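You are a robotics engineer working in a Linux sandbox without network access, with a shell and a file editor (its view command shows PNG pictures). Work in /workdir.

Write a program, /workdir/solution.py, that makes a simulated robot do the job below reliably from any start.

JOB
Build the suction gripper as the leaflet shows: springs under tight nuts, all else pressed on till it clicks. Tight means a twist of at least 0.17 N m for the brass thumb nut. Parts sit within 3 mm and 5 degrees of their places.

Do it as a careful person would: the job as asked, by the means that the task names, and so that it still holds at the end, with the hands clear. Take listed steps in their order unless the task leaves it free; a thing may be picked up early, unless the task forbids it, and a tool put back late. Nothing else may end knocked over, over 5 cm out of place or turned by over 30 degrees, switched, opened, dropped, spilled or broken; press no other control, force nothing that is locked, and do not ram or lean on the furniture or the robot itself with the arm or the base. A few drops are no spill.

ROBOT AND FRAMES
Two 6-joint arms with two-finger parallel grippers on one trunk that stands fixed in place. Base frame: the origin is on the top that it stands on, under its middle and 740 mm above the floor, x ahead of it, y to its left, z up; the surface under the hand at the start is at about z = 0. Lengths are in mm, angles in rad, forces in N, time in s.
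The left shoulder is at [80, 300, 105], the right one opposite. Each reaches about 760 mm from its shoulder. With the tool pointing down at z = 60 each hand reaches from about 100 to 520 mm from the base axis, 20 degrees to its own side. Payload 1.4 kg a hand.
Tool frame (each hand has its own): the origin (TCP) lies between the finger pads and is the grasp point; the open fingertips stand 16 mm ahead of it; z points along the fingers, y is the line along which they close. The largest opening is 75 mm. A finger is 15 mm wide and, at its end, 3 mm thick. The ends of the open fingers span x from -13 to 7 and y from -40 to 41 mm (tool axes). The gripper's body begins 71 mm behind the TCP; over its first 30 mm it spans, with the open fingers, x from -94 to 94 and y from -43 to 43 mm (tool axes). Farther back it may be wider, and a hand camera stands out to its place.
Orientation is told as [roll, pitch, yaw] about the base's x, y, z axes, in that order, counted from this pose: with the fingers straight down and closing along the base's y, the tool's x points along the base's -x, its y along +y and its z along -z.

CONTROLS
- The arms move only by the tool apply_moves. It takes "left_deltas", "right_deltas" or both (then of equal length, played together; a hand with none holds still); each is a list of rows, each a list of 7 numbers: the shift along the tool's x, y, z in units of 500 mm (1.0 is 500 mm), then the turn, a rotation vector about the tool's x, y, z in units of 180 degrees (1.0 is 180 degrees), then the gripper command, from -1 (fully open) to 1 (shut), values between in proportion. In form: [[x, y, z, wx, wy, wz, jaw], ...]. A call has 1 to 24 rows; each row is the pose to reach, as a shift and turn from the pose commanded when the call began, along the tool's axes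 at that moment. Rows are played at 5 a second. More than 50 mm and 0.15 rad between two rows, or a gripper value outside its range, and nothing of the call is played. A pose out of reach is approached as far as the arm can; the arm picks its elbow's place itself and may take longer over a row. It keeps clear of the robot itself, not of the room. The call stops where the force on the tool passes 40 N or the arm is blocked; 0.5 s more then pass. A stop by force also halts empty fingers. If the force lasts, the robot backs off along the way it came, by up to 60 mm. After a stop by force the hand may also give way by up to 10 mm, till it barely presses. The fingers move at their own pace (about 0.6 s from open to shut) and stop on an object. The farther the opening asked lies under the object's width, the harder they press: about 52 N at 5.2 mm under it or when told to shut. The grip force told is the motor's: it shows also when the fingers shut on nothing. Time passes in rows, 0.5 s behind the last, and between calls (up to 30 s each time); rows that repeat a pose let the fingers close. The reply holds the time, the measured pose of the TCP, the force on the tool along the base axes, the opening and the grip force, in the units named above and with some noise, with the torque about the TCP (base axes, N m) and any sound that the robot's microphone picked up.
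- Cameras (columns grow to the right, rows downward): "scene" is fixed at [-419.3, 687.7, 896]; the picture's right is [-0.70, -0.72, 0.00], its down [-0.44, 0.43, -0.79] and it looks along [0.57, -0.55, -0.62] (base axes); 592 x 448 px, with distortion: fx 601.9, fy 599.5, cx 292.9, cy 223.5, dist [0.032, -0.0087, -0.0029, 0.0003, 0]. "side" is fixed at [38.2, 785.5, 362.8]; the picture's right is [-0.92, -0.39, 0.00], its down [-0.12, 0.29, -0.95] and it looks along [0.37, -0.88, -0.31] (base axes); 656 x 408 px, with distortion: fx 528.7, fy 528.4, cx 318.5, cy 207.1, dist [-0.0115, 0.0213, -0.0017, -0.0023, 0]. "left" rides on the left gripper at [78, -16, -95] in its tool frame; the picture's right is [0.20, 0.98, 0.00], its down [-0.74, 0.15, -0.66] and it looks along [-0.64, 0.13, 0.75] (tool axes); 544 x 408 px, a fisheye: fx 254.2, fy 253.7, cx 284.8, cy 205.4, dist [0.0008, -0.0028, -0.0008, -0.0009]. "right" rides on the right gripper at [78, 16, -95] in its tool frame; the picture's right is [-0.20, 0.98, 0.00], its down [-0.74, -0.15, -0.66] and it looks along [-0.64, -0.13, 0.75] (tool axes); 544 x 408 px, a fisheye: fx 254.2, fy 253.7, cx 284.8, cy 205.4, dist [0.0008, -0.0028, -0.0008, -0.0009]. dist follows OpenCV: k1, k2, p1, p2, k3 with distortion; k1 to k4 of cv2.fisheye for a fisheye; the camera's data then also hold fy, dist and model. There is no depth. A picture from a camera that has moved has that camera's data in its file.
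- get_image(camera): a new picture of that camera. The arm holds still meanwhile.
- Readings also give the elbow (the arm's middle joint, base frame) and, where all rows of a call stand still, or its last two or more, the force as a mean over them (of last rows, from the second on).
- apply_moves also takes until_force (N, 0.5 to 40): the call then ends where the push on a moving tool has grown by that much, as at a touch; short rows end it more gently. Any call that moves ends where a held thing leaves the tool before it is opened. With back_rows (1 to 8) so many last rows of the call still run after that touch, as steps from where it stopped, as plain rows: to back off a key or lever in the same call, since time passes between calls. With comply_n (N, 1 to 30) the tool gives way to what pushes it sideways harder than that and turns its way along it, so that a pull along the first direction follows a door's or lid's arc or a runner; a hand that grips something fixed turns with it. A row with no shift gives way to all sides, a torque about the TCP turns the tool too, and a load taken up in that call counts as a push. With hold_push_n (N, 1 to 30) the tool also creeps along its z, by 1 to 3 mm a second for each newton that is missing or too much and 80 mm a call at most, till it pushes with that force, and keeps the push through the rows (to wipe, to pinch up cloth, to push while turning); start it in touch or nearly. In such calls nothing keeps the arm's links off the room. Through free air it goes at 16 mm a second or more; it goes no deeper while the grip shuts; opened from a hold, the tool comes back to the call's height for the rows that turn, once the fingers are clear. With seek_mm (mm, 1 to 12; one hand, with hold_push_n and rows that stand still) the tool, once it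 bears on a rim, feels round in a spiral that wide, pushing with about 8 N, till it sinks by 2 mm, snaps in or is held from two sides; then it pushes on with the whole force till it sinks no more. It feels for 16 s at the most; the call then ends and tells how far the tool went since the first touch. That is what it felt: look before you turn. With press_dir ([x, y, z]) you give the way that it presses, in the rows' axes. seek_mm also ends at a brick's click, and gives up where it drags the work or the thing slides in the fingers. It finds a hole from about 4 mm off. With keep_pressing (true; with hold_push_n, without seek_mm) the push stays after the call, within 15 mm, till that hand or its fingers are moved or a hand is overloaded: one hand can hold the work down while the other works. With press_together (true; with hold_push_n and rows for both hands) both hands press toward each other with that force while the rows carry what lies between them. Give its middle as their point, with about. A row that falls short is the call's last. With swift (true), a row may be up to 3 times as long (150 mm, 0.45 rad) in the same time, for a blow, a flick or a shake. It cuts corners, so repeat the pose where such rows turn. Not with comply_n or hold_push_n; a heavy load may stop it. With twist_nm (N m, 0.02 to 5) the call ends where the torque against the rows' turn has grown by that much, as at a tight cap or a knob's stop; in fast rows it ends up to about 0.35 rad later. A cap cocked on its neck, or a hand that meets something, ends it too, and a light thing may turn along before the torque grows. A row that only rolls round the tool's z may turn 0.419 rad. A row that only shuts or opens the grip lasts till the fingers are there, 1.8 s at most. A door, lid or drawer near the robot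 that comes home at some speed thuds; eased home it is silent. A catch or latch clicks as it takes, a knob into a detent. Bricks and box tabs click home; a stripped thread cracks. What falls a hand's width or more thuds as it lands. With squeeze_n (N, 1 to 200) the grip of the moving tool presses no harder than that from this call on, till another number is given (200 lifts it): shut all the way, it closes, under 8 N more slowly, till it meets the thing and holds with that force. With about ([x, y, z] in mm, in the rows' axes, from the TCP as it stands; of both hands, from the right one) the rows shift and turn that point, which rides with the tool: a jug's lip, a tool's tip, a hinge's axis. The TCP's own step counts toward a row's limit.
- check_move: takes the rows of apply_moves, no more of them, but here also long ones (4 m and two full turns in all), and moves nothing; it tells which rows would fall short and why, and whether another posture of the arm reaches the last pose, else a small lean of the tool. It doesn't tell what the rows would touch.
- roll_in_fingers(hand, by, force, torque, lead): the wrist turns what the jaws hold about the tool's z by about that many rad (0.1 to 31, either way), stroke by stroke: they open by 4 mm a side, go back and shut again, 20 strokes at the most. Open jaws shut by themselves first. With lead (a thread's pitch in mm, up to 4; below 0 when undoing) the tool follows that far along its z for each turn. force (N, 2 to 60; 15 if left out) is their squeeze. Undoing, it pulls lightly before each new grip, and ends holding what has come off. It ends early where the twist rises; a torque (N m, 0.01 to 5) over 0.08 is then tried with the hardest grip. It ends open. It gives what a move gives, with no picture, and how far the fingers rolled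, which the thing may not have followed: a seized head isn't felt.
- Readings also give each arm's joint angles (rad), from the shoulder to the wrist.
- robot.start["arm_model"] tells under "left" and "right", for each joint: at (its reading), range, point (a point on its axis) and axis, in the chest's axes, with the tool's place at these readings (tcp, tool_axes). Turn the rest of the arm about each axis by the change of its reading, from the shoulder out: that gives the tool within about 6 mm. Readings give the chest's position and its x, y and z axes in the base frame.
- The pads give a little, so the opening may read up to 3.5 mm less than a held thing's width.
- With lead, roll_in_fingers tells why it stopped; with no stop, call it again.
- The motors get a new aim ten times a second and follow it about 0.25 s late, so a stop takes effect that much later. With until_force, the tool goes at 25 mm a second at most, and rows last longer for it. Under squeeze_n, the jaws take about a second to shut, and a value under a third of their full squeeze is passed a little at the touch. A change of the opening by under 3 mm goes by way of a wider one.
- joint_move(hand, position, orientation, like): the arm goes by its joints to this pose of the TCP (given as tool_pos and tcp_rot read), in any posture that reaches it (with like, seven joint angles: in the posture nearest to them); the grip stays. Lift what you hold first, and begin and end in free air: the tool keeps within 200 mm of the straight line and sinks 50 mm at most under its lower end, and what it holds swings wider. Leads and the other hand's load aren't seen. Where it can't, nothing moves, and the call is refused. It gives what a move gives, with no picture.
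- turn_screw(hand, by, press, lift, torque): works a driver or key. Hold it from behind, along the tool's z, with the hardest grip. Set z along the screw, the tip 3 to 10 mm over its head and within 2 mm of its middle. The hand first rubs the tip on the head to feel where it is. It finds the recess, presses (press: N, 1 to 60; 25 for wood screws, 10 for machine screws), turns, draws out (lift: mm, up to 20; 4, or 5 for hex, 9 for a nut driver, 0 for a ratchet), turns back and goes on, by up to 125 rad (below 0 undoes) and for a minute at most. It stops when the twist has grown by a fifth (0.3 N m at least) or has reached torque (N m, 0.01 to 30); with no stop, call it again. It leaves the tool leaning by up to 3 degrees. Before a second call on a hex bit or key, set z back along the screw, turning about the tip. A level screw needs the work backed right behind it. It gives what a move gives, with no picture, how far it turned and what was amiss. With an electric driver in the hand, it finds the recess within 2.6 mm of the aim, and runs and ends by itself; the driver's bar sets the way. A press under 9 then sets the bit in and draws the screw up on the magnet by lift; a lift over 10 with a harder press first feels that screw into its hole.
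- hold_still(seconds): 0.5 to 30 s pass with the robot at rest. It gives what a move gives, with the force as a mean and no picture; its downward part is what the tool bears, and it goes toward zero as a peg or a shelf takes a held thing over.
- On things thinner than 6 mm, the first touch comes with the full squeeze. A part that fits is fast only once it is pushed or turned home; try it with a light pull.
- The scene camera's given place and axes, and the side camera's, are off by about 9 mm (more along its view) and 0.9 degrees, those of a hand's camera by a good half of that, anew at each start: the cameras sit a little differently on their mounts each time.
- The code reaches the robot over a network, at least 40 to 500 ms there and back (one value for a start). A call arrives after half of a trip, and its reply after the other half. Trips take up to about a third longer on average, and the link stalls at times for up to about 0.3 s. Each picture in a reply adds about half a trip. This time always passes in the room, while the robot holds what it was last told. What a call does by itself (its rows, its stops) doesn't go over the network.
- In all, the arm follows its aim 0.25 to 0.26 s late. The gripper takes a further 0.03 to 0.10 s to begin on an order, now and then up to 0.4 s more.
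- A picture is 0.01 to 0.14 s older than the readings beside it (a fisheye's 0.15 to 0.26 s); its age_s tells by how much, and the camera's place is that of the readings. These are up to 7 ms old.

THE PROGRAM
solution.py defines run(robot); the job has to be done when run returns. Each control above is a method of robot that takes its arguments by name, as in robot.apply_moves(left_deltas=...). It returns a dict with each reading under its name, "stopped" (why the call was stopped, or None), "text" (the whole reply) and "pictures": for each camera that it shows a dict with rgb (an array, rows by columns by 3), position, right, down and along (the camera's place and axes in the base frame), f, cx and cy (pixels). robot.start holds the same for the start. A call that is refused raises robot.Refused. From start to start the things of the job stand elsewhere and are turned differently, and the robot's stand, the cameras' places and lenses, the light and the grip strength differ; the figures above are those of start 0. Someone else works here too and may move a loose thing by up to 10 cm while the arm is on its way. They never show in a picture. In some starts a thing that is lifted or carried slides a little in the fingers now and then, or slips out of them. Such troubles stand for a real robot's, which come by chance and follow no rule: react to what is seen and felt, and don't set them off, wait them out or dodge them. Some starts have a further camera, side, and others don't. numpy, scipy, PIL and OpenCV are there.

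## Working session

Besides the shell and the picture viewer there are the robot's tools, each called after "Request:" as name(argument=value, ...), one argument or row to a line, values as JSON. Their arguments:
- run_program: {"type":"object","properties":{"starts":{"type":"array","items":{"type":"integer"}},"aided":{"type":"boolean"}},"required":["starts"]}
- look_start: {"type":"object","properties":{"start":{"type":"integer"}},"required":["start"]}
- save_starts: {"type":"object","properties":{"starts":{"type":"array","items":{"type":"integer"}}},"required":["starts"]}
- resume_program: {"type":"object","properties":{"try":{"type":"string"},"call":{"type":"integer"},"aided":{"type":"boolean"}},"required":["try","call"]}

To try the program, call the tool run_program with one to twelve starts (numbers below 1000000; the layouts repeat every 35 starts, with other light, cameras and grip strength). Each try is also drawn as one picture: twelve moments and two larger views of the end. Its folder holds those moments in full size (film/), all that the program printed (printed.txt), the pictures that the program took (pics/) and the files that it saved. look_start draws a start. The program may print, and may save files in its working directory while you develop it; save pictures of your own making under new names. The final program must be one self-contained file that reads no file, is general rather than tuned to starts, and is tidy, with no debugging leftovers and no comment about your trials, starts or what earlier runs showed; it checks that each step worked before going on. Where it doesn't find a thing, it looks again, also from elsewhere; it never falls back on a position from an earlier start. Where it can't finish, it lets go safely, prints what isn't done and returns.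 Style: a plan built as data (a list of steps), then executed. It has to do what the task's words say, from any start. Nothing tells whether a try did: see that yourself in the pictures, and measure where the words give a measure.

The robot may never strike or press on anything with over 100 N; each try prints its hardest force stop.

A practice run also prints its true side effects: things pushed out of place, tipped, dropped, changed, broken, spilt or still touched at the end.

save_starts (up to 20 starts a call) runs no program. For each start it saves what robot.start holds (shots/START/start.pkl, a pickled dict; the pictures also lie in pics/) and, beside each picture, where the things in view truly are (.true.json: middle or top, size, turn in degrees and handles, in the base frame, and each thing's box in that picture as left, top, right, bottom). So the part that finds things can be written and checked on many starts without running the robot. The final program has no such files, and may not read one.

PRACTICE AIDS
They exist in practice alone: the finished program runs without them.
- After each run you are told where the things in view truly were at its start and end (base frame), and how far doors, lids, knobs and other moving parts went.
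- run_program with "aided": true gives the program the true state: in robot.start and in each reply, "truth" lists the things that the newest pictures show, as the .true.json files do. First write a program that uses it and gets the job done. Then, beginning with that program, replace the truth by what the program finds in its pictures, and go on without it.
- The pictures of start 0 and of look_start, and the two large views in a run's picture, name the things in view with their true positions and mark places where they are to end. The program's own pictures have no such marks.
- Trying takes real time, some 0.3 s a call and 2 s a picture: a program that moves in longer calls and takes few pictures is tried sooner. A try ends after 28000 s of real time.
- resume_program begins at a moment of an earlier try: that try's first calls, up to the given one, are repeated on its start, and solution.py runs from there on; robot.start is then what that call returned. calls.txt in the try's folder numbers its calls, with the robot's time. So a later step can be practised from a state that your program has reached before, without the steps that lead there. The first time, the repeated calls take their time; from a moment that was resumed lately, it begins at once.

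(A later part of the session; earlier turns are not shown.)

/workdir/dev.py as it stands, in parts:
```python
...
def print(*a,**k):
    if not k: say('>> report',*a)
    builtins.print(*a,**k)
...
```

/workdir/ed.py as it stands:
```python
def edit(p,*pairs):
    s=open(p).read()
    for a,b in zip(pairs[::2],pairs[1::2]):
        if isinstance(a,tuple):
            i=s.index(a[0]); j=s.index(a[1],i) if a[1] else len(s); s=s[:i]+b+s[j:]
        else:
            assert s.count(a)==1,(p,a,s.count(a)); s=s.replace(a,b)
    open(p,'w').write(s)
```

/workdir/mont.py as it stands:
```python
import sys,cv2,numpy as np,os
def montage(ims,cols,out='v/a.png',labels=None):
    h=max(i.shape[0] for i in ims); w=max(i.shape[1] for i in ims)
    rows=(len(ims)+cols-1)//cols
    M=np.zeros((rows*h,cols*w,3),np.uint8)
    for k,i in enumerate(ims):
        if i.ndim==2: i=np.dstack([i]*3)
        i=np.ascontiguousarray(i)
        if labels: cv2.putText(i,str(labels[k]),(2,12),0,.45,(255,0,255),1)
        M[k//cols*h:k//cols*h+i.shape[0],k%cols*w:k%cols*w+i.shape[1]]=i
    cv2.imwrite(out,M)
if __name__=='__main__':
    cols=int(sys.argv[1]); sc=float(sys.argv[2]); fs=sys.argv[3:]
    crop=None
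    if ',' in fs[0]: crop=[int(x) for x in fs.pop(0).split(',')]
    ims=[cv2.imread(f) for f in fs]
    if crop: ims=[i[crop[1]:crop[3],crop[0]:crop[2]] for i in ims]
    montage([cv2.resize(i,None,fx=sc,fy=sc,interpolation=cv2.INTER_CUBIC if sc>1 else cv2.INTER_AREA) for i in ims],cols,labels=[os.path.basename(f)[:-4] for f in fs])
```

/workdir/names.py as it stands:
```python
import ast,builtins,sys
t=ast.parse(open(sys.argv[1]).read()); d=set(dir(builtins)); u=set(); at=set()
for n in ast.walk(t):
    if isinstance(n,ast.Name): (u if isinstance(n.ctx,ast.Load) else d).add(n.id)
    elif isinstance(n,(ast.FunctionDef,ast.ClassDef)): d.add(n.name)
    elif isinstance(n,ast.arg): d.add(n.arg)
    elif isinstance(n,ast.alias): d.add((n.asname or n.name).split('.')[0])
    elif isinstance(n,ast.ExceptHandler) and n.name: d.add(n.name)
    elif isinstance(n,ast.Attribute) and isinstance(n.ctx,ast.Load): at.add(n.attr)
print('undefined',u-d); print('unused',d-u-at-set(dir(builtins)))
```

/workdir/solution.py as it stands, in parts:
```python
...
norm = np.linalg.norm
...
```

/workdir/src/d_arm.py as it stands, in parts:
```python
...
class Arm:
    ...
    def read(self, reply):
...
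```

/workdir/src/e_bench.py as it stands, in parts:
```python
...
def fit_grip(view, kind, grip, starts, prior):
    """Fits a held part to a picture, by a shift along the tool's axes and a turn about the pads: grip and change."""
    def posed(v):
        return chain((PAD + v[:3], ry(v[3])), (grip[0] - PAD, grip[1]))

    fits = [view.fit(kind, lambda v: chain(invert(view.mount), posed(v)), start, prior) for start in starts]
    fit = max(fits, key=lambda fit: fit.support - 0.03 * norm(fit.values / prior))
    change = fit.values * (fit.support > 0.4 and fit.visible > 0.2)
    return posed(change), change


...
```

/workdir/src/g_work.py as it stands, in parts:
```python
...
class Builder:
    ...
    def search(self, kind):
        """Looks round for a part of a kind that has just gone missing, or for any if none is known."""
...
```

```bash
cd /workdir && cat > e.py <<'E'
from ed import edit
edit('src/e_bench.py',
'''    fit = max(fits, key=lambda fit: fit.support - 0.03 * norm(fit.values / prior))
''','''    most = max(fit.visible for fit in fits) + 1e-9
    fit = max(fits, key=lambda fit: fit.support * np.sqrt(fit.visible / most) - 0.05 * norm(fit.values / prior))
''')
E
python3 e.py; cat src/*.py > solution.py; python3 -m py_compile solution.py; python3 names.py solution.py; awk 'length>125' solution.py | wc -l
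```

```text
undefined set()
unused {'__str__', '_', '__init__'}
0
```

Request:
run_program(
  starts=[105,106,107,108,109,110,111,112,113,114,118,136],
)

```text
start 105: the program ran to its end; ended at 1298 s after 557 calls; force stops 0; side effects: none; picture: runs/031_start105/film.png
truly, at the start (base frame, mm): spring middle [467.0, 189.0, 13.0], turned 146.0 degrees; spring middle [338.0, 86.0, 13.0], turned 8.0 degrees; spring middle [472.0, 150.0, 13.0], turned 6.0 degrees; spring middle [524.0, 244.0, 13.0], turned 174.0 degrees; vacuum ejector middle [267.0, 346.0, 16.0], turned -85.0 degrees; silencer middle [526.0, -48.0, 13.0], turned 155.0 degrees; box probe middle [413.0, -222.0, 26.0], turned 116.0 degrees; blanking cap middle [213.0, -235.0, 9.0], turned -144.0 degrees; blanking cap middle [486.0, -305.0, 9.0], turned -180.0 degrees; brass thumb nut middle [364.0, 246.0, 8.0], turned -115.0 degrees; suction cup middle [468.0, -153.0, 19.0], turned -72.0 degrees; brass thumb nut middle [205.0, -21.0, 8.0], turned 35.0 degrees; suction cup middle [383.0, -380.0, 19.0], turned 17.0 degrees; brass thumb nut middle [294.0, 170.0, 8.0], turned -174.0 degrees; suction cup middle [387.0, -509.0, 19.0], turned -13.0 degrees; brass thumb nut middle [529.0, 287.0, 8.0], turned 157.0 degrees
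truly, at the end (base frame, mm): spring middle [295.0, -134.0, 63.0], turned 135.0 degrees; spring middle [385.0, -134.0, 63.0], turned -43.0 degrees; spring middle [385.0, 36.0, 63.0], turned -12.0 degrees; spring middle [295.0, 35.0, 63.0], turned 123.0 degrees; vacuum ejector middle [340.0, -26.0, 66.0], turned 90.0 degrees; silencer middle [340.0, -26.0, 87.0], turned 171.0 degrees; box probe middle [340.0, -88.0, 76.0], turned 141.0 degrees; blanking cap middle [390.0, -50.0, 59.0], turned -108.0 degrees; blanking cap middle [290.0, -50.0, 59.0], turned -131.0 degrees; brass thumb nut middle [385.0, 35.0, 84.0], turned -163.0 degrees; suction cup middle [295.0, -135.0, 113.0], turned -67.0 degrees; brass thumb nut middle [385.0, -135.0, 84.0], turned -8.0 degrees; suction cup middle [385.0, 35.0, 113.0], turned 78.0 degrees; brass thumb nut middle [295.0, -135.0, 84.0], turned 139.0 degrees; suction cup middle [295.0, 35.0, 113.0], turned 75.0 degrees; brass thumb nut middle [295.0, 35.0, 84.0], turned 89.0 degrees
The gripper is built.

start 106: the program ran to its end; ended at 1231 s after 567 calls; force stops 0; side effects: none; picture: runs/031_start106/film.png
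truly, at the start (base frame, mm): spring middle [466.0, 208.0, 13.0], turned 15.0 degrees; spring middle [436.0, -118.0, 13.0], turned 51.0 degrees; spring middle [280.0, 68.0, 13.0], turned 86.0 degrees; spring middle [584.0, 118.0, 13.0], turned 143.0 degrees; vacuum ejector middle [320.0, 276.0, 16.0], turned 107.0 degrees; silencer middle [191.0, 99.0, 13.0], turned -55.0 degrees; box probe middle [459.0, 52.0, 26.0], turned -119.0 degrees; blanking cap middle [200.0, -225.0, 9.0], turned -160.0 degrees; blanking cap middle [601.0, -368.0, 9.0], turned -21.0 degrees; brass thumb nut middle [374.0, -213.0, 8.0], turned 110.0 degrees; suction cup middle [335.0, -380.0, 19.0], turned -152.0 degrees; brass thumb nut middle [537.0, 348.0, 8.0], turned 20.0 degrees; suction cup middle [432.0, -240.0, 19.0], turned 87.0 degrees; brass thumb nut middle [479.0, -110.0, 8.0], turned 159.0 degrees; suction cup middle [544.0, -117.0, 19.0], turned 74.0 degrees; brass thumb nut middle [388.0, 235.0, 8.0], turned 148.0 degrees
truly, at the end (base frame, mm): spring middle [295.0, 35.0, 63.0], turned -30.0 degrees; spring middle [385.0, -135.0, 63.0], turned -5.0 degrees; spring middle [294.0, -135.0, 63.0], turned 26.0 degrees; spring middle [385.0, 35.0, 63.0], turned 107.0 degrees; vacuum ejector middle [340.0, -26.0, 66.0], turned 90.0 degrees; silencer middle [340.0, -26.0, 87.0], turned -82.0 degrees; box probe middle [340.0, -88.0, 76.0], turned -140.0 degrees; blanking cap middle [390.0, -50.0, 59.0], turned -115.0 degrees; blanking cap middle [290.0, -50.0, 59.0], turned 11.0 degrees; brass thumb nut middle [295.0, -135.0, 84.0], turned 142.0 degrees; suction cup middle [385.0, -135.0, 113.0], turned -109.0 degrees; brass thumb nut middle [295.0, 35.0, 84.0], turned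 -55.0 degrees; suction cup middle [295.0, 35.0, 113.0], turned 133.0 degrees; brass thumb nut middle [385.0, -135.0, 84.0], turned 166.0 degrees; suction cup middle [295.0, -135.0, 113.0], turned 100.0 degrees; brass thumb nut middle [385.0, 35.0, 84.0], turned 103.0 degrees
Trying again, as the spring does not show between the fingers.
The gripper is built.

start 107: the program ran to its end; ended at 1327 s after 575 calls; force stops 0; side effects: none; picture: runs/031_start107/film.png
truly, at the start (base frame, mm): spring middle [410.0, 406.0, 13.0], turned -8.0 degrees; spring middle [393.0, 109.0, 13.0], turned 73.0 degrees; spring middle [330.0, 165.0, 13.0], turned 88.0 degrees; spring middle [328.0, 229.0, 13.0], turned -128.0 degrees; vacuum ejector middle [400.0, 302.0, 16.0], turned -56.0 degrees; silencer middle [196.0, 284.0, 13.0], turned -19.0 degrees; box probe middle [492.0, -41.0, 26.0], turned 23.0 degrees; blanking cap middle [508.0, -295.0, 9.0], turned -149.0 degrees; blanking cap middle [284.0, -366.0, 9.0], turned 89.0 degrees; brass thumb nut middle [422.0, 180.0, 8.0], turned -92.0 degrees; suction cup middle [325.0, -287.0, 19.0], turned 148.0 degrees; brass thumb nut middle [308.0, 109.0, 8.0], turned 40.0 degrees; suction cup middle [514.0, -503.0, 19.0], turned -139.0 degrees; brass thumb nut middle [486.0, 65.0, 8.0], turned 76.0 degrees; suction cup middle [430.0, -183.0, 19.0], turned -171.0 degrees; brass thumb nut middle [576.0, 247.0, 8.0], turned -36.0 degrees
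truly, at the end (base frame, mm): spring middle [295.0, 35.0, 63.0], turned -75.0 degrees; spring middle [294.0, -135.0, 63.0], turned 42.0 degrees; spring middle [385.0, -135.0, 63.0], turned 55.0 degrees; spring middle [385.0, 36.0, 63.0], turned -151.0 degrees; vacuum ejector middle [340.0, -26.0, 66.0], turned -90.0 degrees; silencer middle [340.0, -26.0, 87.0], turned -96.0 degrees; box probe middle [340.0, -88.0, 76.0], turned 29.0 degrees; blanking cap middle [390.0, -50.0, 59.0], turned -112.0 degrees; blanking cap middle [290.0, -50.0, 59.0], turned 154.0 degrees; brass thumb nut middle [295.0, -135.0, 84.0], turned -154.0 degrees; suction cup middle [295.0, 35.0, 113.0], turned -160.0 degrees; brass thumb nut middle [385.0, -135.0, 84.0], turned -6.0 degrees; suction cup middle [385.0, -135.0, 113.0], turned -88.0 degrees; brass thumb nut middle [385.0, 35.0, 84.0], turned 49.0 degrees; suction cup middle [295.0, -135.0, 113.0], turned -131.0 degrees; brass thumb nut middle [295.0, 35.0, 84.0], turned -95.0 degrees
The gripper is built.

start 108: the program ran to its end; ended at 1285 s after 597 calls; force stops 0; side effects: none; picture: runs/031_start108/film.png
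truly, at the start (base frame, mm): spring middle [513.0, 178.0, 13.0], turned 89.0 degrees; spring middle [452.0, -50.0, 13.0], turned 41.0 degrees; spring middle [183.0, 350.0, 13.0], turned -113.0 degrees; spring middle [464.0, 331.0, 13.0], turned -118.0 degrees; vacuum ejector middle [439.0, 155.0, 16.0], turned 52.0 degrees; silencer middle [535.0, 348.0, 13.0], turned -150.0 degrees; box probe middle [264.0, 175.0, 26.0], turned -69.0 degrees; blanking cap middle [239.0, -281.0, 9.0], turned -50.0 degrees; blanking cap middle [417.0, -255.0, 9.0], turned 139.0 degrees; brass thumb nut middle [352.0, 242.0, 8.0], turned 78.0 degrees; suction cup middle [212.0, -207.0, 19.0], turned -10.0 degrees; brass thumb nut middle [356.0, 440.0, 8.0], turned 75.0 degrees; suction cup middle [202.0, -85.0, 19.0], turned -78.0 degrees; brass thumb nut middle [315.0, 304.0, 8.0], turned 23.0 degrees; suction cup middle [395.0, -155.0, 19.0], turned -42.0 degrees; brass thumb nut middle [453.0, 54.0, 8.0], turned 98.0 degrees
truly, at the end (base frame, mm): spring middle [385.0, 135.0, 63.0], turned 82.0 degrees; spring middle [384.0, -35.0, 63.0], turned 43.0 degrees; spring middle [295.0, 134.0, 63.0], turned 146.0 degrees; spring middle [295.0, -34.0, 63.0], turned -177.0 degrees; vacuum ejector middle [340.0, 74.0, 66.0], turned -90.0 degrees; silencer middle [340.0, 74.0, 87.0], turned 167.0 degrees; box probe middle [340.0, 12.0, 76.0], turned -60.0 degrees; blanking cap middle [290.0, 50.0, 59.0], turned 24.0 degrees; blanking cap middle [390.0, 50.0, 59.0], turned 179.0 degrees; brass thumb nut middle [385.0, -35.0, 84.0], turned 24.0 degrees; suction cup middle [295.0, -35.0, 113.0], turned 31.0 degrees; brass thumb nut middle [295.0, 135.0, 84.0], turned -4.0 degrees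; suction cup middle [386.0, 135.0, 113.0], turned -36.0 degrees; brass thumb nut middle [295.0, -35.0, 84.0], turned -53.0 degrees; suction cup middle [385.0, -35.0, 113.0], turned -26.0 degrees; brass thumb nut middle [385.0, 135.0, 84.0], turned 154.0 degrees
Trying again, as the vacuum ejector is no longer where it was.
Trying again, as the vacuum ejector is no longer where it was.
The gripper is built.

start 109: the program ran to its end; ended at 1151 s after 555 calls; force stops 0; side effects: none; picture: runs/031_start109/film.png
truly, at the start (base frame, mm): spring middle [252.0, 121.0, 13.0], turned 144.0 degrees; spring middle [413.0, 140.0, 13.0], turned 112.0 degrees; spring middle [185.0, 71.0, 13.0], turned -165.0 degrees; spring middle [478.0, -132.0, 13.0], turned -5.0 degrees; vacuum ejector middle [507.0, -246.0, 16.0], turned 55.0 degrees; silencer middle [446.0, -170.0, 13.0], turned -158.0 degrees; box probe middle [237.0, -648.0, 26.0], turned 161.0 degrees; blanking cap middle [401.0, -721.0, 9.0], turned -109.0 degrees; blanking cap middle [319.0, -594.0, 9.0], turned 81.0 degrees; brass thumb nut middle [248.0, -154.0, 8.0], turned 14.0 degrees; suction cup middle [480.0, -524.0, 19.0], turned -123.0 degrees; brass thumb nut middle [386.0, -115.0, 8.0], turned -38.0 degrees; suction cup middle [155.0, -521.0, 19.0], turned 85.0 degrees; brass thumb nut middle [416.0, -35.0, 8.0], turned -123.0 degrees; suction cup middle [407.0, -572.0, 19.0], turned 79.0 degrees; brass thumb nut middle [462.0, 35.0, 8.0], turned 19.0 degrees
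truly, at the end (base frame, mm): spring middle [295.0, -165.0, 63.0], turned 99.0 degrees; spring middle [385.0, -165.0, 63.0], turned 89.0 degrees; spring middle [295.0, -335.0, 63.0], turned 111.0 degrees; spring middle [385.0, -335.0, 63.0], turned -22.0 degrees; vacuum ejector middle [340.0, -226.0, 66.0], turned 90.0 degrees; silencer middle [340.0, -226.0, 87.0], turned -159.0 degrees; box probe middle [340.0, -288.0, 76.0], turned -133.0 degrees; blanking cap middle [290.0, -250.0, 59.0], turned -46.0 degrees; blanking cap middle [390.0, -250.0, 59.0], turned 143.0 degrees; brass thumb nut middle [295.0, -165.0, 84.0], turned -123.0 degrees; suction cup middle [295.0, -335.0, 114.0], turned -104.0 degrees; brass thumb nut middle [385.0, -335.0, 84.0], turned -160.0 degrees; suction cup middle [295.0, -165.0, 113.0], turned -178.0 degrees; brass thumb nut middle [295.0, -335.0, 84.0], turned 172.0 degrees; suction cup middle [385.0, -335.0, 113.0], turned 111.0 degrees; brass thumb nut middle [385.0, -165.0, 84.0], turned -10.0 degrees
The gripper is built.

start 110: the program ran to its end; ended at 1145 s after 564 calls; force stops 0; side effects: none; picture: runs/031_start110/film.png
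truly, at the start (base frame, mm): spring middle [191.0, 90.0, 13.0], turned -33.0 degrees; spring middle [192.0, 448.0, 13.0], turned 89.0 degrees; spring middle [168.0, 18.0, 13.0], turned 90.0 degrees; spring middle [309.0, 248.0, 13.0], turned 93.0 degrees; vacuum ejector middle [439.0, -8.0, 16.0], turned -44.0 degrees; silencer middle [417.0, 251.0, 13.0], turned 31.0 degrees; box probe middle [328.0, -175.0, 26.0], turned 76.0 degrees; blanking cap middle [291.0, -487.0, 9.0], turned -166.0 degrees; blanking cap middle [218.0, -354.0, 9.0], turned 127.0 degrees; brass thumb nut middle [363.0, 214.0, 8.0], turned 100.0 degrees; suction cup middle [421.0, -107.0, 19.0], turned -173.0 degrees; brass thumb nut middle [372.0, 103.0, 8.0], turned -119.0 degrees; suction cup middle [241.0, -129.0, 19.0], turned -42.0 degrees; brass thumb nut middle [305.0, -125.0, 8.0], turned -171.0 degrees; suction cup middle [310.0, -389.0, 19.0], turned -48.0 degrees; brass thumb nut middle [492.0, 169.0, 8.0], turned 81.0 degrees
truly, at the end (base frame, mm): spring middle [336.0, -85.0, 63.0], turned -172.0 degrees; spring middle [245.0, 86.0, 63.0], turned -13.0 degrees; spring middle [245.0, -85.0, 63.0], turned 52.0 degrees; spring middle [335.0, 86.0, 63.0], turned 51.0 degrees; vacuum ejector middle [290.0, 24.0, 66.0], turned -90.0 degrees; silencer middle [290.0, 24.0, 87.0], turned -12.0 degrees; box probe middle [290.0, -38.0, 77.0], turned 101.0 degrees; blanking cap middle [340.0, 0.0, 59.0], turned -79.0 degrees; blanking cap middle [240.0, 0.0, 59.0], turned -132.0 degrees; brass thumb nut middle [245.0, -85.0, 84.0], turned 35.0 degrees; suction cup middle [335.0, -85.0, 113.0], turned -163.0 degrees; brass thumb nut middle [245.0, 85.0, 84.0], turned 160.0 degrees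; suction cup middle [335.0, 85.0, 113.0], turned 10.0 degrees; brass thumb nut middle [335.0, 85.0, 84.0], turned -170.0 degrees; suction cup middle [245.0, 85.0, 113.0], turned 37.0 degrees; brass thumb nut middle [335.0, -85.0, 84.0], turned 26.0 degrees
Trying again, as the spring is no longer where it was.
The gripper is built.

start 111: the program ran to its end; ended at 1374 s after 551 calls; force stops 0; side effects: none; picture: runs/031_start111/film.png
truly, at the start (base frame, mm): spring middle [468.0, 354.0, 13.0], turned 82.0 degrees; spring middle [269.0, 276.0, 13.0], turned -120.0 degrees; spring middle [428.0, 330.0, 13.0], turned 83.0 degrees; spring middle [169.0, 114.0, 13.0], turned -167.0 degrees; vacuum ejector middle [300.0, 405.0, 16.0], turned -117.0 degrees; silencer middle [470.0, 269.0, 13.0], turned -87.0 degrees; box probe middle [454.0, 91.0, 26.0], turned -80.0 degrees; blanking cap middle [385.0, -375.0, 9.0], turned 179.0 degrees; blanking cap middle [350.0, -169.0, 9.0], turned -163.0 degrees; brass thumb nut middle [195.0, 430.0, 8.0], turned -121.0 degrees; suction cup middle [424.0, 199.0, 19.0], turned -155.0 degrees; brass thumb nut middle [483.0, 183.0, 8.0], turned -76.0 degrees; suction cup middle [165.0, -114.0, 19.0], turned -19.0 degrees; brass thumb nut middle [533.0, 230.0, 8.0], turned 153.0 degrees; suction cup middle [458.0, -253.0, 19.0], turned -168.0 degrees; brass thumb nut middle [348.0, 179.0, 8.0], turned 155.0 degrees
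truly, at the end (base frame, mm): spring middle [295.0, 135.0, 63.0], turned 38.0 degrees; spring middle [384.0, 135.0, 63.0], turned -138.0 degrees; spring middle [294.0, -35.0, 63.0], turned 18.0 degrees; spring middle [385.0, -35.0, 63.0], turned 156.0 degrees; vacuum ejector middle [340.0, 74.0, 66.0], turned 90.0 degrees; silencer middle [340.0, 74.0, 87.0], turned -122.0 degrees; box probe middle [340.0, 12.0, 76.0], turned -145.0 degrees; blanking cap middle [390.0, 50.0, 59.0], turned -122.0 degrees; blanking cap middle [290.0, 50.0, 59.0], turned -130.0 degrees; brass thumb nut middle [385.0, -35.0, 84.0], turned 104.0 degrees; suction cup middle [385.0, 135.0, 113.0], turned 170.0 degrees; brass thumb nut middle [295.0, -35.0, 84.0], turned -133.0 degrees; suction cup middle [295.0, 135.0, 113.0], turned 22.0 degrees; brass thumb nut middle [385.0, 135.0, 84.0], turned 121.0 degrees; suction cup middle [385.0, -35.0, 113.0], turned -135.0 degrees; brass thumb nut middle [295.0, 135.0, 84.0], turned -47.0 degrees
The gripper is built.

start 112: the program ran to its end; ended at 1338 s after 638 calls; force stops 0; side effects: none; picture: runs/031_start112/film.png
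truly, at the start (base frame, mm): spring middle [106.0, -62.0, 13.0], turned -23.0 degrees; spring middle [491.0, 203.0, 13.0], turned -133.0 degrees; spring middle [298.0, 289.0, 13.0], turned 159.0 degrees; spring middle [513.0, 128.0, 13.0], turned -77.0 degrees; vacuum ejector middle [217.0, 140.0, 16.0], turned 2.0 degrees; silencer middle [344.0, 156.0, 13.0], turned 86.0 degrees; box probe middle [274.0, -279.0, 26.0], turned -116.0 degrees; blanking cap middle [393.0, -402.0, 9.0], turned 40.0 degrees; blanking cap middle [424.0, -340.0, 9.0], turned 93.0 degrees; brass thumb nut middle [425.0, -125.0, 8.0], turned 102.0 degrees; suction cup middle [92.0, -133.0, 19.0], turned 64.0 degrees; brass thumb nut middle [452.0, 61.0, 8.0], turned 28.0 degrees; suction cup middle [163.0, -61.0, 19.0], turned -65.0 degrees; brass thumb nut middle [271.0, 66.0, 8.0], turned 177.0 degrees; suction cup middle [140.0, -413.0, 19.0], turned 148.0 degrees; brass thumb nut middle [283.0, 355.0, 8.0], turned -64.0 degrees
truly, at the end (base frame, mm): spring middle [245.0, -185.0, 63.0], turned -47.0 degrees; spring middle [245.0, -15.0, 63.0], turned 166.0 degrees; spring middle [334.0, -185.0, 63.0], turned 42.0 degrees; spring middle [335.0, -15.0, 63.0], turned -37.0 degrees; vacuum ejector middle [290.0, -76.0, 66.0], turned -90.0 degrees; silencer middle [290.0, -76.0, 87.0], turned 57.0 degrees; box probe middle [290.0, -138.0, 76.0], turned -87.0 degrees; blanking cap middle [240.0, -100.0, 59.0], turned 106.0 degrees; blanking cap middle [340.0, -100.0, 59.0], turned 135.0 degrees; brass thumb nut middle [335.0, -185.0, 84.0], turned 80.0 degrees; suction cup middle [245.0, -15.0, 113.0], turned 102.0 degrees; brass thumb nut middle [335.0, -15.0, 84.0], turned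 -6.0 degrees; suction cup middle [335.0, -15.0, 113.0], turned -39.0 degrees; brass thumb nut middle [245.0, -185.0, 84.0], turned 129.0 degrees; suction cup middle [245.0, -185.0, 113.0], turned -92.0 degrees; brass thumb nut middle [245.0, -15.0, 84.0], turned -157.0 degrees
Trying again, as the left arm was stopped: stopped in row 10 (left hand): the held thing left the tool; the commanded pose is now the measured one.
The gripper is built.

start 113: the program ran to its end; ended at 2384 s after 1082 calls; force stops 0; side effects: none; picture: runs/031_start113/film.png
truly, at the start (base frame, mm): spring middle [523.0, 68.0, 13.0], turned -116.0 degrees; spring middle [242.0, -239.0, 13.0], turned 28.0 degrees; spring middle [489.0, -75.0, 13.0], turned -83.0 degrees; spring middle [291.0, 36.0, 13.0], turned 172.0 degrees; vacuum ejector middle [451.0, -221.0, 16.0], turned -172.0 degrees; silencer middle [561.0, -20.0, 13.0], turned -12.0 degrees; box probe middle [457.0, -697.0, 26.0], turned -163.0 degrees; blanking cap middle [514.0, -117.0, 9.0], turned 175.0 degrees; blanking cap middle [415.0, -615.0, 9.0], turned -89.0 degrees; brass thumb nut middle [345.0, -114.0, 8.0], turned -48.0 degrees; suction cup middle [313.0, -410.0, 19.0], turned 155.0 degrees; brass thumb nut middle [420.0, -400.0, 8.0], turned 22.0 degrees; suction cup middle [272.0, -104.0, 19.0], turned 80.0 degrees; brass thumb nut middle [436.0, -104.0, 8.0], turned 133.0 degrees; suction cup middle [160.0, -439.0, 19.0], turned 139.0 degrees; brass thumb nut middle [434.0, 163.0, 8.0], turned 73.0 degrees
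truly, at the end (base frame, mm): spring middle [294.0, -165.0, 63.0], turned -155.0 degrees; spring middle [385.0, -165.0, 63.0], turned 55.0 degrees; spring middle [294.0, -335.0, 63.0], turned -123.0 degrees; spring middle [385.0, -335.0, 63.0], turned 105.0 degrees; vacuum ejector middle [340.0, -226.0, 66.0], turned -90.0 degrees; silencer middle [340.0, -226.0, 87.0], turned -26.0 degrees; box probe middle [340.0, -288.0, 76.0], turned -116.0 degrees; blanking cap middle [290.0, -250.0, 59.0], turned 165.0 degrees; blanking cap middle [390.0, -250.0, 59.0], turned -62.0 degrees; brass thumb nut middle [385.0, -165.0, 84.0], turned -125.0 degrees; suction cup middle [385.0, -335.0, 113.0], turned -155.0 degrees; brass thumb nut middle [385.0, -335.0, 84.0], turned 13.0 degrees; suction cup middle [295.0, -165.0, 113.0], turned 45.0 degrees; brass thumb nut middle [295.0, -335.0, 84.0], turned 80.0 degrees; suction cup middle [385.0, -165.0, 113.0], turned -119.0 degrees; brass thumb nut middle [295.0, -165.0, 84.0], turned 13.0 degrees
Trying again, as the suction cup is no longer where it was.
Trying again, as there is less room round the suction cup than it seemed.
The gripper is built.

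start 114: the program ran to its end; ended at 1340 s after 579 calls; force stops 0; side effects: none; picture: runs/031_start114/film.png
truly, at the start (base frame, mm): spring middle [436.0, 309.0, 13.0], turned -169.0 degrees; spring middle [528.0, 340.0, 13.0], turned 18.0 degrees; spring middle [207.0, 20.0, 13.0], turned -145.0 degrees; spring middle [481.0, 355.0, 13.0], turned 18.0 degrees; vacuum ejector middle [185.0, 418.0, 16.0], turned -123.0 degrees; silencer middle [182.0, 225.0, 13.0], turned -138.0 degrees; box probe middle [292.0, -276.0, 26.0], turned -78.0 degrees; blanking cap middle [426.0, -113.0, 9.0], turned 162.0 degrees; blanking cap middle [467.0, -179.0, 9.0], turned 11.0 degrees; brass thumb nut middle [413.0, 198.0, 8.0], turned -27.0 degrees; suction cup middle [355.0, -96.0, 19.0], turned 164.0 degrees; brass thumb nut middle [474.0, 85.0, 8.0], turned -18.0 degrees; suction cup middle [445.0, -53.0, 19.0], turned -137.0 degrees; brass thumb nut middle [361.0, 385.0, 8.0], turned -179.0 degrees; suction cup middle [531.0, -37.0, 19.0], turned 157.0 degrees; brass thumb nut middle [249.0, 235.0, 8.0], turned -19.0 degrees
truly, at the end (base frame, mm): spring middle [295.0, -35.0, 63.0], turned 133.0 degrees; spring middle [295.0, 135.0, 63.0], turned -24.0 degrees; spring middle [385.0, -35.0, 63.0], turned -174.0 degrees; spring middle [385.0, 136.0, 63.0], turned -19.0 degrees; vacuum ejector middle [340.0, 74.0, 66.0], turned 90.0 degrees; silencer middle [340.0, 74.0, 87.0], turned -180.0 degrees; box probe middle [340.0, 12.0, 76.0], turned -36.0 degrees; blanking cap middle [390.0, 50.0, 59.0], turned -177.0 degrees; blanking cap middle [290.0, 50.0, 59.0], turned 52.0 degrees; brass thumb nut middle [385.0, 135.0, 84.0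], turned -102.0 degrees; suction cup middle [295.0, -35.0, 113.0], turned 132.0 degrees; brass thumb nut middle [295.0, 135.0, 84.0], turned -53.0 degrees; suction cup middle [295.0, 135.0, 113.0], turned -152.0 degrees; brass thumb nut middle [385.0, -35.0, 84.0], turned 100.0 degrees; suction cup middle [385.0, -35.0, 113.0], turned 144.0 degrees; brass thumb nut middle [295.0, -35.0, 84.0], turned -81.0 degrees
Trying again, as the suction cup is no longer where it was.
The gripper is built.

start 118: the program ran to its end; ended at 1306 s after 634 calls; force stops 0; side effects: none; picture: runs/031_start118/film.png
truly, at the start (base frame, mm): spring middle [418.0, -76.0, 13.0], turned -54.0 degrees; spring middle [325.0, 244.0, 13.0], turned -139.0 degrees; spring middle [133.0, 76.0, 13.0], turned -47.0 degrees; spring middle [197.0, 212.0, 13.0], turned 112.0 degrees; vacuum ejector middle [419.0, 7.0, 16.0], turned 169.0 degrees; silencer middle [477.0, 171.0, 13.0], turned 143.0 degrees; box probe middle [343.0, 129.0, 26.0], turned -180.0 degrees; blanking cap middle [396.0, -144.0, 9.0], turned 52.0 degrees; blanking cap middle [124.0, -215.0, 9.0], turned 52.0 degrees; brass thumb nut middle [449.0, 312.0, 8.0], turned -60.0 degrees; suction cup middle [354.0, -447.0, 19.0], turned -5.0 degrees; brass thumb nut middle [256.0, 155.0, 8.0], turned 101.0 degrees; suction cup middle [350.0, -214.0, 19.0], turned 114.0 degrees; brass thumb nut middle [429.0, 138.0, 8.0], turned -100.0 degrees; suction cup middle [467.0, -174.0, 19.0], turned 103.0 degrees; brass thumb nut middle [311.0, 315.0, 8.0], turned -126.0 degrees
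truly, at the end (base frame, mm): spring middle [245.0, -135.0, 63.0], turned -27.0 degrees; spring middle [334.0, 35.0, 63.0], turned -171.0 degrees; spring middle [334.0, -135.0, 63.0], turned -95.0 degrees; spring middle [244.0, 36.0, 63.0], turned 53.0 degrees; vacuum ejector middle [290.0, -26.0, 66.0], turned 90.0 degrees; silencer middle [290.0, -26.0, 87.0], turned 94.0 degrees; box probe middle [290.0, -88.0, 76.0], turned 152.0 degrees; blanking cap middle [240.0, -50.0, 59.0], turned 82.0 degrees; blanking cap middle [340.0, -50.0, 59.0], turned 6.0 degrees; brass thumb nut middle [335.0, 35.0, 84.0], turned -122.0 degrees; suction cup middle [245.0, 35.0, 113.0], turned 83.0 degrees; brass thumb nut middle [335.0, -135.0, 84.0], turned 43.0 degrees; suction cup middle [245.0, -135.0, 113.0], turned 140.0 degrees; brass thumb nut middle [245.0, -135.0, 84.0], turned -163.0 degrees; suction cup middle [335.0, 35.0, 113.0], turned 137.0 degrees; brass thumb nut middle [245.0, 35.0, 84.0], turned 154.0 degrees
The gripper is built.

start 136: the program ran to its end; ended at 1207 s after 584 calls; force stops 0; side effects: none; picture: runs/031_start136/film.png
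truly, at the start (base frame, mm): spring middle [419.0, 198.0, 13.0], turned -124.0 degrees; spring middle [273.0, 346.0, 13.0], turned 22.0 degrees; spring middle [417.0, 316.0, 13.0], turned 1.0 degrees; spring middle [386.0, 398.0, 13.0], turned 105.0 degrees; vacuum ejector middle [349.0, -29.0, 16.0], turned -152.0 degrees; silencer middle [200.0, 461.0, 13.0], turned -137.0 degrees; box probe middle [392.0, 67.0, 26.0], turned 124.0 degrees; blanking cap middle [403.0, 123.0, 9.0], turned 169.0 degrees; blanking cap middle [256.0, -272.0, 9.0], turned -54.0 degrees; brass thumb nut middle [457.0, 46.0, 8.0], turned 122.0 degrees; suction cup middle [187.0, -59.0, 19.0], turned -115.0 degrees; brass thumb nut middle [372.0, 344.0, 8.0], turned 82.0 degrees; suction cup middle [118.0, -206.0, 19.0], turned 79.0 degrees; brass thumb nut middle [328.0, 460.0, 8.0], turned 174.0 degrees; suction cup middle [442.0, -288.0, 19.0], turned -132.0 degrees; brass thumb nut middle [429.0, 268.0, 8.0], turned 171.0 degrees
truly, at the end (base frame, mm): spring middle [244.0, 185.0, 63.0], turned -129.0 degrees; spring middle [335.0, 15.0, 63.0], turned -38.0 degrees; spring middle [245.0, 15.0, 63.0], turned -59.0 degrees; spring middle [334.0, 185.0, 63.0], turned 65.0 degrees; vacuum ejector middle [290.0, 124.0, 66.0], turned 90.0 degrees; silencer middle [290.0, 124.0, 87.0], turned 137.0 degrees; box probe middle [290.0, 62.0, 76.0], turned 90.0 degrees; blanking cap middle [240.0, 100.0, 59.0], turned 140.0 degrees; blanking cap middle [340.0, 100.0, 59.0], turned 15.0 degrees; brass thumb nut middle [245.0, 185.0, 84.0], turned 132.0 degrees; suction cup middle [245.0, 185.0, 114.0], turned -76.0 degrees; brass thumb nut middle [335.0, 15.0, 84.0], turned 11.0 degrees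; suction cup middle [335.0, 15.0, 113.0], turned 10.0 degrees; brass thumb nut middle [335.0, 185.0, 84.0], turned 102.0 degrees; suction cup middle [245.0, 15.0, 113.0], turned -74.0 degrees; brass thumb nut middle [245.0, 15.0, 84.0], turned 102.0 degrees
Trying again, as the right arm was stopped: stopped in row 24 (right hand): the held thing left the tool; the commanded pose is now the measured one.
The gripper is built.
```

```bash
cd /workdir && cp solution.py sol_031.py && ls runs/031_start105/film | tail -5 && cat > fin.py <<'E'
import sys,glob,cv2,numpy as np
from mont import montage
ims=[];lab=[]
for r in sorted(glob.glob('runs/'+sys.argv[1]+'*')):
    f=sorted(x for x in glob.glob(r+'/film/*.png'))
    im=cv2.imread(f[int(sys.argv[2]) if len(sys.argv)>2 else -1]); b,g,rr=cv2.split(cv2.GaussianBlur(im,(0,0),1).astype(int))
    m=(g>1.35*rr+10)&(g>1.1*b+4); y,x=np.nonzero(m); c=((np.percentile(x,3)+np.percentile(x,97))/2,(np.percentile(y,3)+np.percentile(y,97))/2+8)
    ims.append(cv2.resize(cv2.getRectSubPix(im,(150,120),c),None,fx=2.6,fy=2.6,interpolation=cv2.INTER_CUBIC)); lab.append(r[9:])
montage(ims,4,labels=lab)
E
timeout 100 python3 fin.py 031
```

```text
07_646s.png
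08_846s.png
09_992s.png
10_1160s.png
11_1298s.png
```

View /workdir/v/a.png

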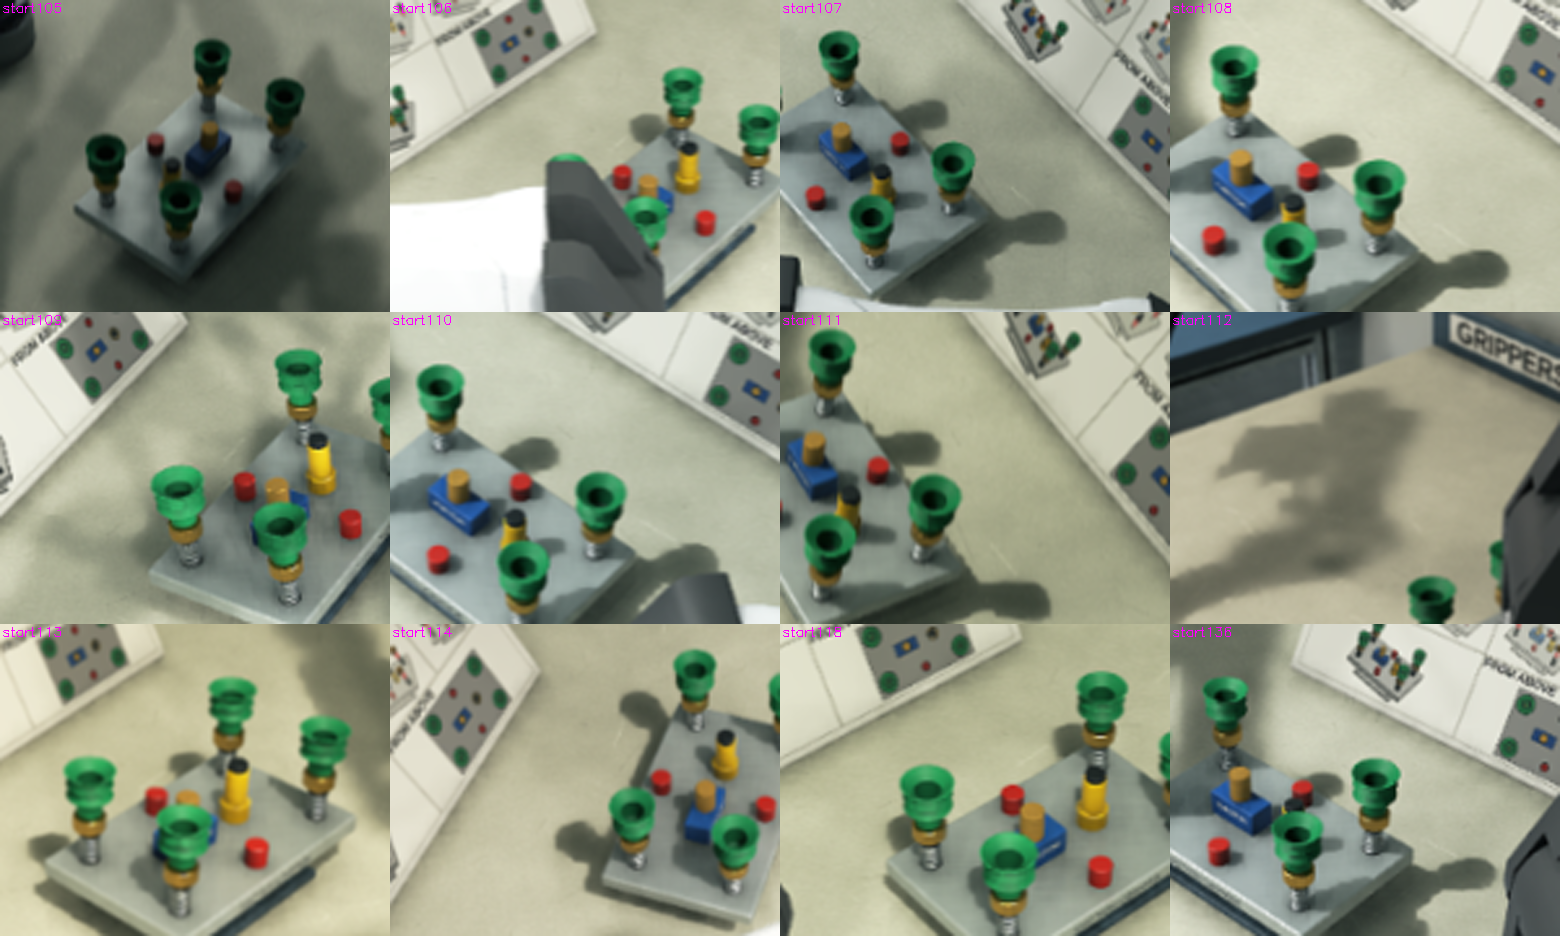

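```bash
cd /workdir && sed -i 's/c=((np.percentile.*$/d=cv2.blur(cv2.erode(m.astype(np.float32),np.ones((5,5))),(150,110)); y,x=np.nonzero(d>0.99*d.max()); c=(x.mean(),y.mean()+10)/; s/(150,120),c),None,fx=2.6,fy=2.6/(190,150),c),None,fx=2,fy=2/' fin.py && timeout 100 python3 fin.py 031; ls runs/031_start112/pics | tail -3; head -c 600 runs/031_start113/calls.txt; for s in 105 106 107 108 109 110 111 112 113 114 118 136; do echo -n "$s:$(grep -c snap runs/031_start$s/calls.txt)/$(grep -c pop runs/031_start$s/calls.txt) "; done
```

```text
681_right.png
685_right.json
685_right.png
1 0.9 s joint_move
2 3.5 s apply_moves
3 3.9 s get_image
4 6.9 s apply_moves
5 7.2 s get_image
6 9.8 s apply_moves
7 10.2 s get_image
8 13.0 s apply_moves
9 13.3 s get_image
10 16.9 s apply_moves
11 17.2 s get_image
12 20.9 s apply_moves
13 21.2 s get_image
14 24.5 s apply_moves
15 24.8 s get_image
16 27.3 s apply_moves
17 28.4 s joint_move
18 30.8 s apply_moves
19 31.1 s get_image
20 34.1 s apply_moves
21 34.5 s get_image
22 37.1 s apply_moves
23 37.4 s get_image
24 40.2 s apply_moves
25 40.6 s get_image
26 44.4 s apply_moves
27 44.7 s get_image
28 48.2 s apply_moves
29 48.5 s get_image
30 51105:0/0 106:0/0 107:0/0 108:0/0 109:0/0 110:0/0 111:0/0 112:0/0 113:0/0 114:0/0 118:0/0 136:0/0 
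```

View /workdir/v/a.png

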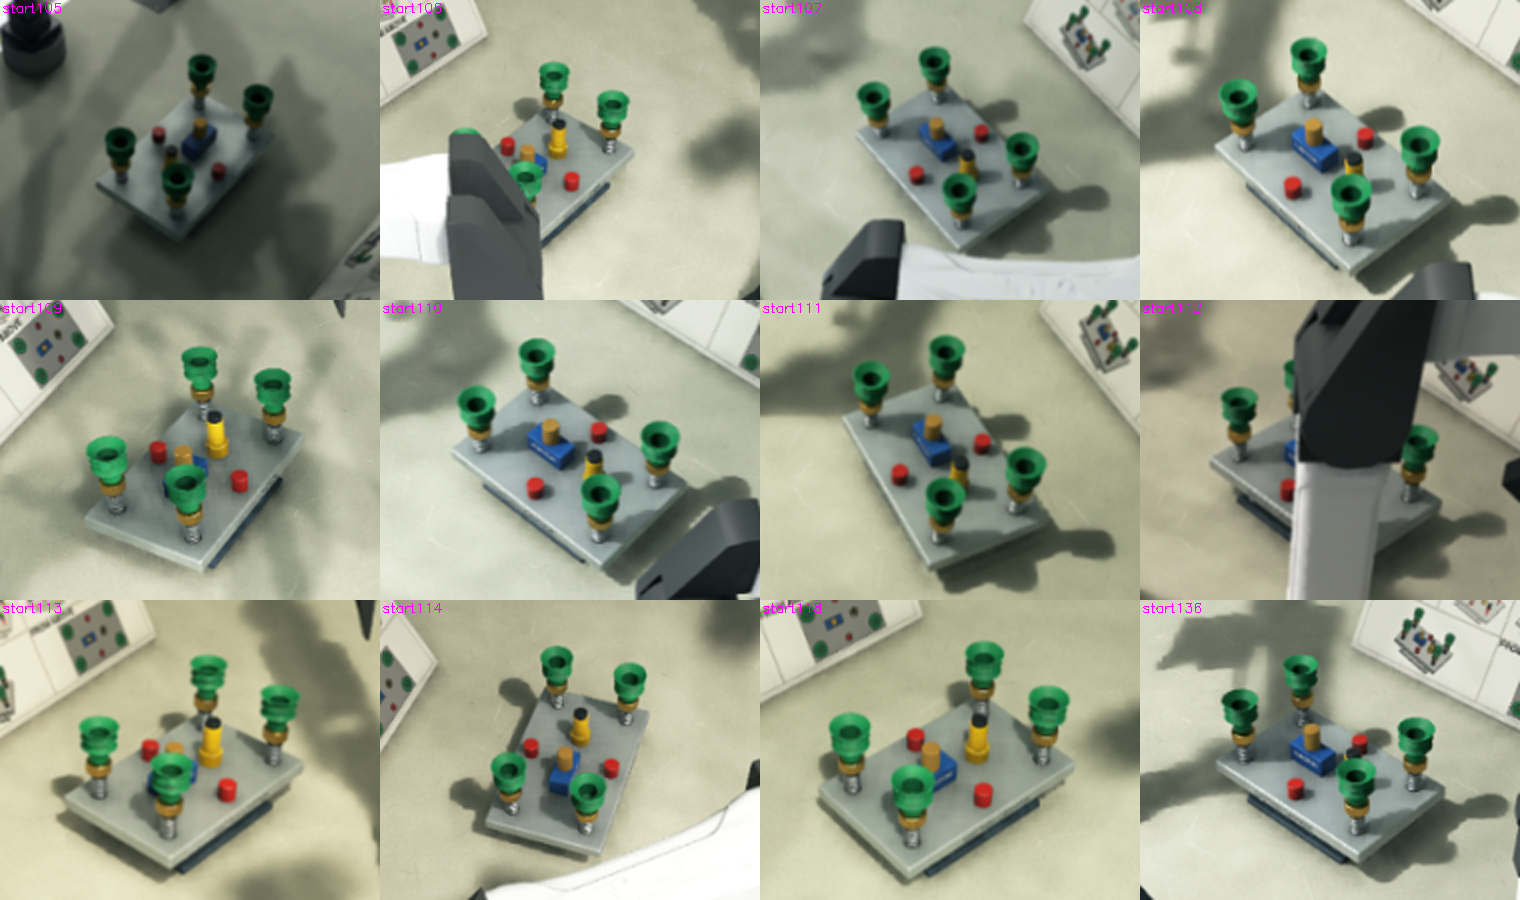

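```bash
cd /workdir && grep -oh "heard: [a-z, ]*" runs/029*/out.txt runs/030*/out.txt | sort | uniq -c; python3 - <<'E'
import glob,re,numpy as np
T=[];F=[]
for f in glob.glob('/workdir/runs/029*/out.txt')+glob.glob('/workdir/runs/030*/out.txt'):
    L=open(f).read().split('\n'); ins=False
    for i,l in enumerate(L):
        if l.startswith('>> screw'): ins=True; k=0
        m=re.search(r'M \[[^,]*, [^,]*, ([^\]]*)\] gap ([\d.]+)',l)
        if ins and m and 'follow' in l and float(m[2])<27:
            k+=1
            if k<7: F.append(float(m[1]))
        if l.startswith('bears True'):
            T.append(float(re.search(r'M \[[^,]*, [^,]*, ([^\]]*)\]',L[i-1])[1])); ins=False
print('tight',len(T),np.percentile(T,(0,5,50,95,100))); print('free',len(F),np.percentile(F,(0,5,50,95,100)))
E
grep -n get_image runs/031_start113/calls.txt | awk '{print $2}' | awk '{b=int($1/100); c[b]++} END{for(i=0;i<25;i++) printf "%d ", c[i]; print ""}'
```

```text
      2 heard: pop
    211 heard: snap
      5 heard: thud
tight 92 [0.26 0.32 0.38 0.46 0.48]
free 553 [-0.03  0.01  0.05  0.08  0.31]
21 13 8 9 11 9 2 3 0 5 0 5 6 24 19 20 13 18 22 20 20 12 13 9 0 
```

View /workdir/runs/031_start113/film.png

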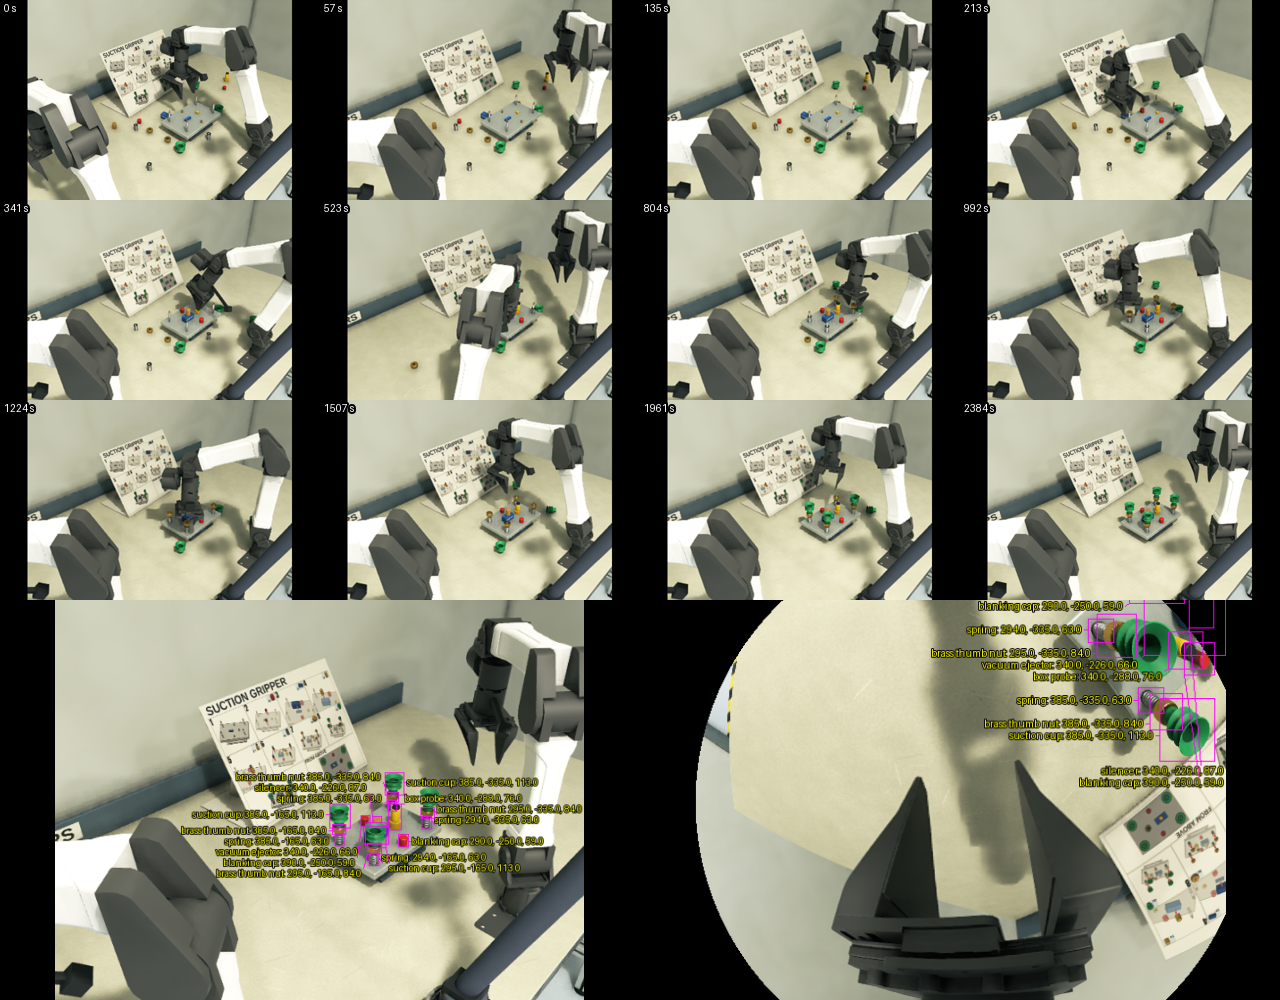

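```bash
cd /workdir && awk '$2>1235 && $2<1345' runs/031_start113/calls.txt | awk '{printf "%s:%s:%s ", $1,$2,substr($4,1,3)}'; echo; ls runs/031_start113/pics | grep png | wc -l;  ls runs/031_start113/pics | grep png | sort -n | awk -F_ '$1>560 && $1<680' | tr '\n' ' '; cat runs/031_start113/pics/$(ls runs/031_start113/pics | grep json | sort -n | sed -n 30p) | head -c 700
```

```text
557:1235.4:app 558:1239.0:app 559:1243.1:app 560:1246.8:app 561:1249.9:app 562:1251.0:joi 563:1252.1:app 564:1253.5:app 565:1255.7:app 566:1256.9:app 567:1258.2:app 568:1260.2:app 569:1261.7:app 570:1262.7:app 571:1264.2:app 572:1266.0:app 573:1270.0:app 574:1270.3:get 575:1272.6:app 576:1277.5:app 577:1277.8:get 578:1281.9:app 579:1282.2:get 580:1286.1:app 581:1286.4:get 582:1290.3:app 583:1290.6:get 584:1295.3:app 585:1295.7:get 586:1301.0:app 587:1301.3:get 588:1304.3:app 589:1304.7:get 590:1307.5:app 591:1307.9:get 592:1310.9:app 593:1311.2:get 594:1314.9:app 595:1315.3:get 596:1319.0:app 597:1319.3:get 598:1322.3:app 599:1322.7:get 600:1325.3:app 601:1326.4:joi 602:1329.4:app 603:1329.8:get 604:1332.6:app 605:1332.9:get 606:1335.7:app 607:1336.1:get 608:1338.9:app 609:1339.2:get 610:1342.8:app 611:1343.2:get 
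286
573_left.png 575_left.png 579_left.png 582_left.png 596_right.png 632_right.png 635_right.png 637_right.png 639_right.png 642_right.png 644_right.png 646_right.png 648_right.png 650_right.png 652_right.png 654_right.png 656_right.png 658_right.png 662_left.png 664_left.png 666_left.png 668_left.png 670_left.png 672_left.png 674_left.png 678_left.png {"position": [161.8, -121.8, 257.4], "right": [-0.2349, 0.9377, -0.2561], "down": [0.6644, 0.3472, 0.6618], "along": [0.7095, -0.0146, -0.7046], "f": 254.2, "cx": 284.8, "cy": 205.4, "fy": 253.7, "dist": [0.0008, -0.0028, -0.0008, -0.0009], "model": "fisheye", "age_s": 0.185}
```

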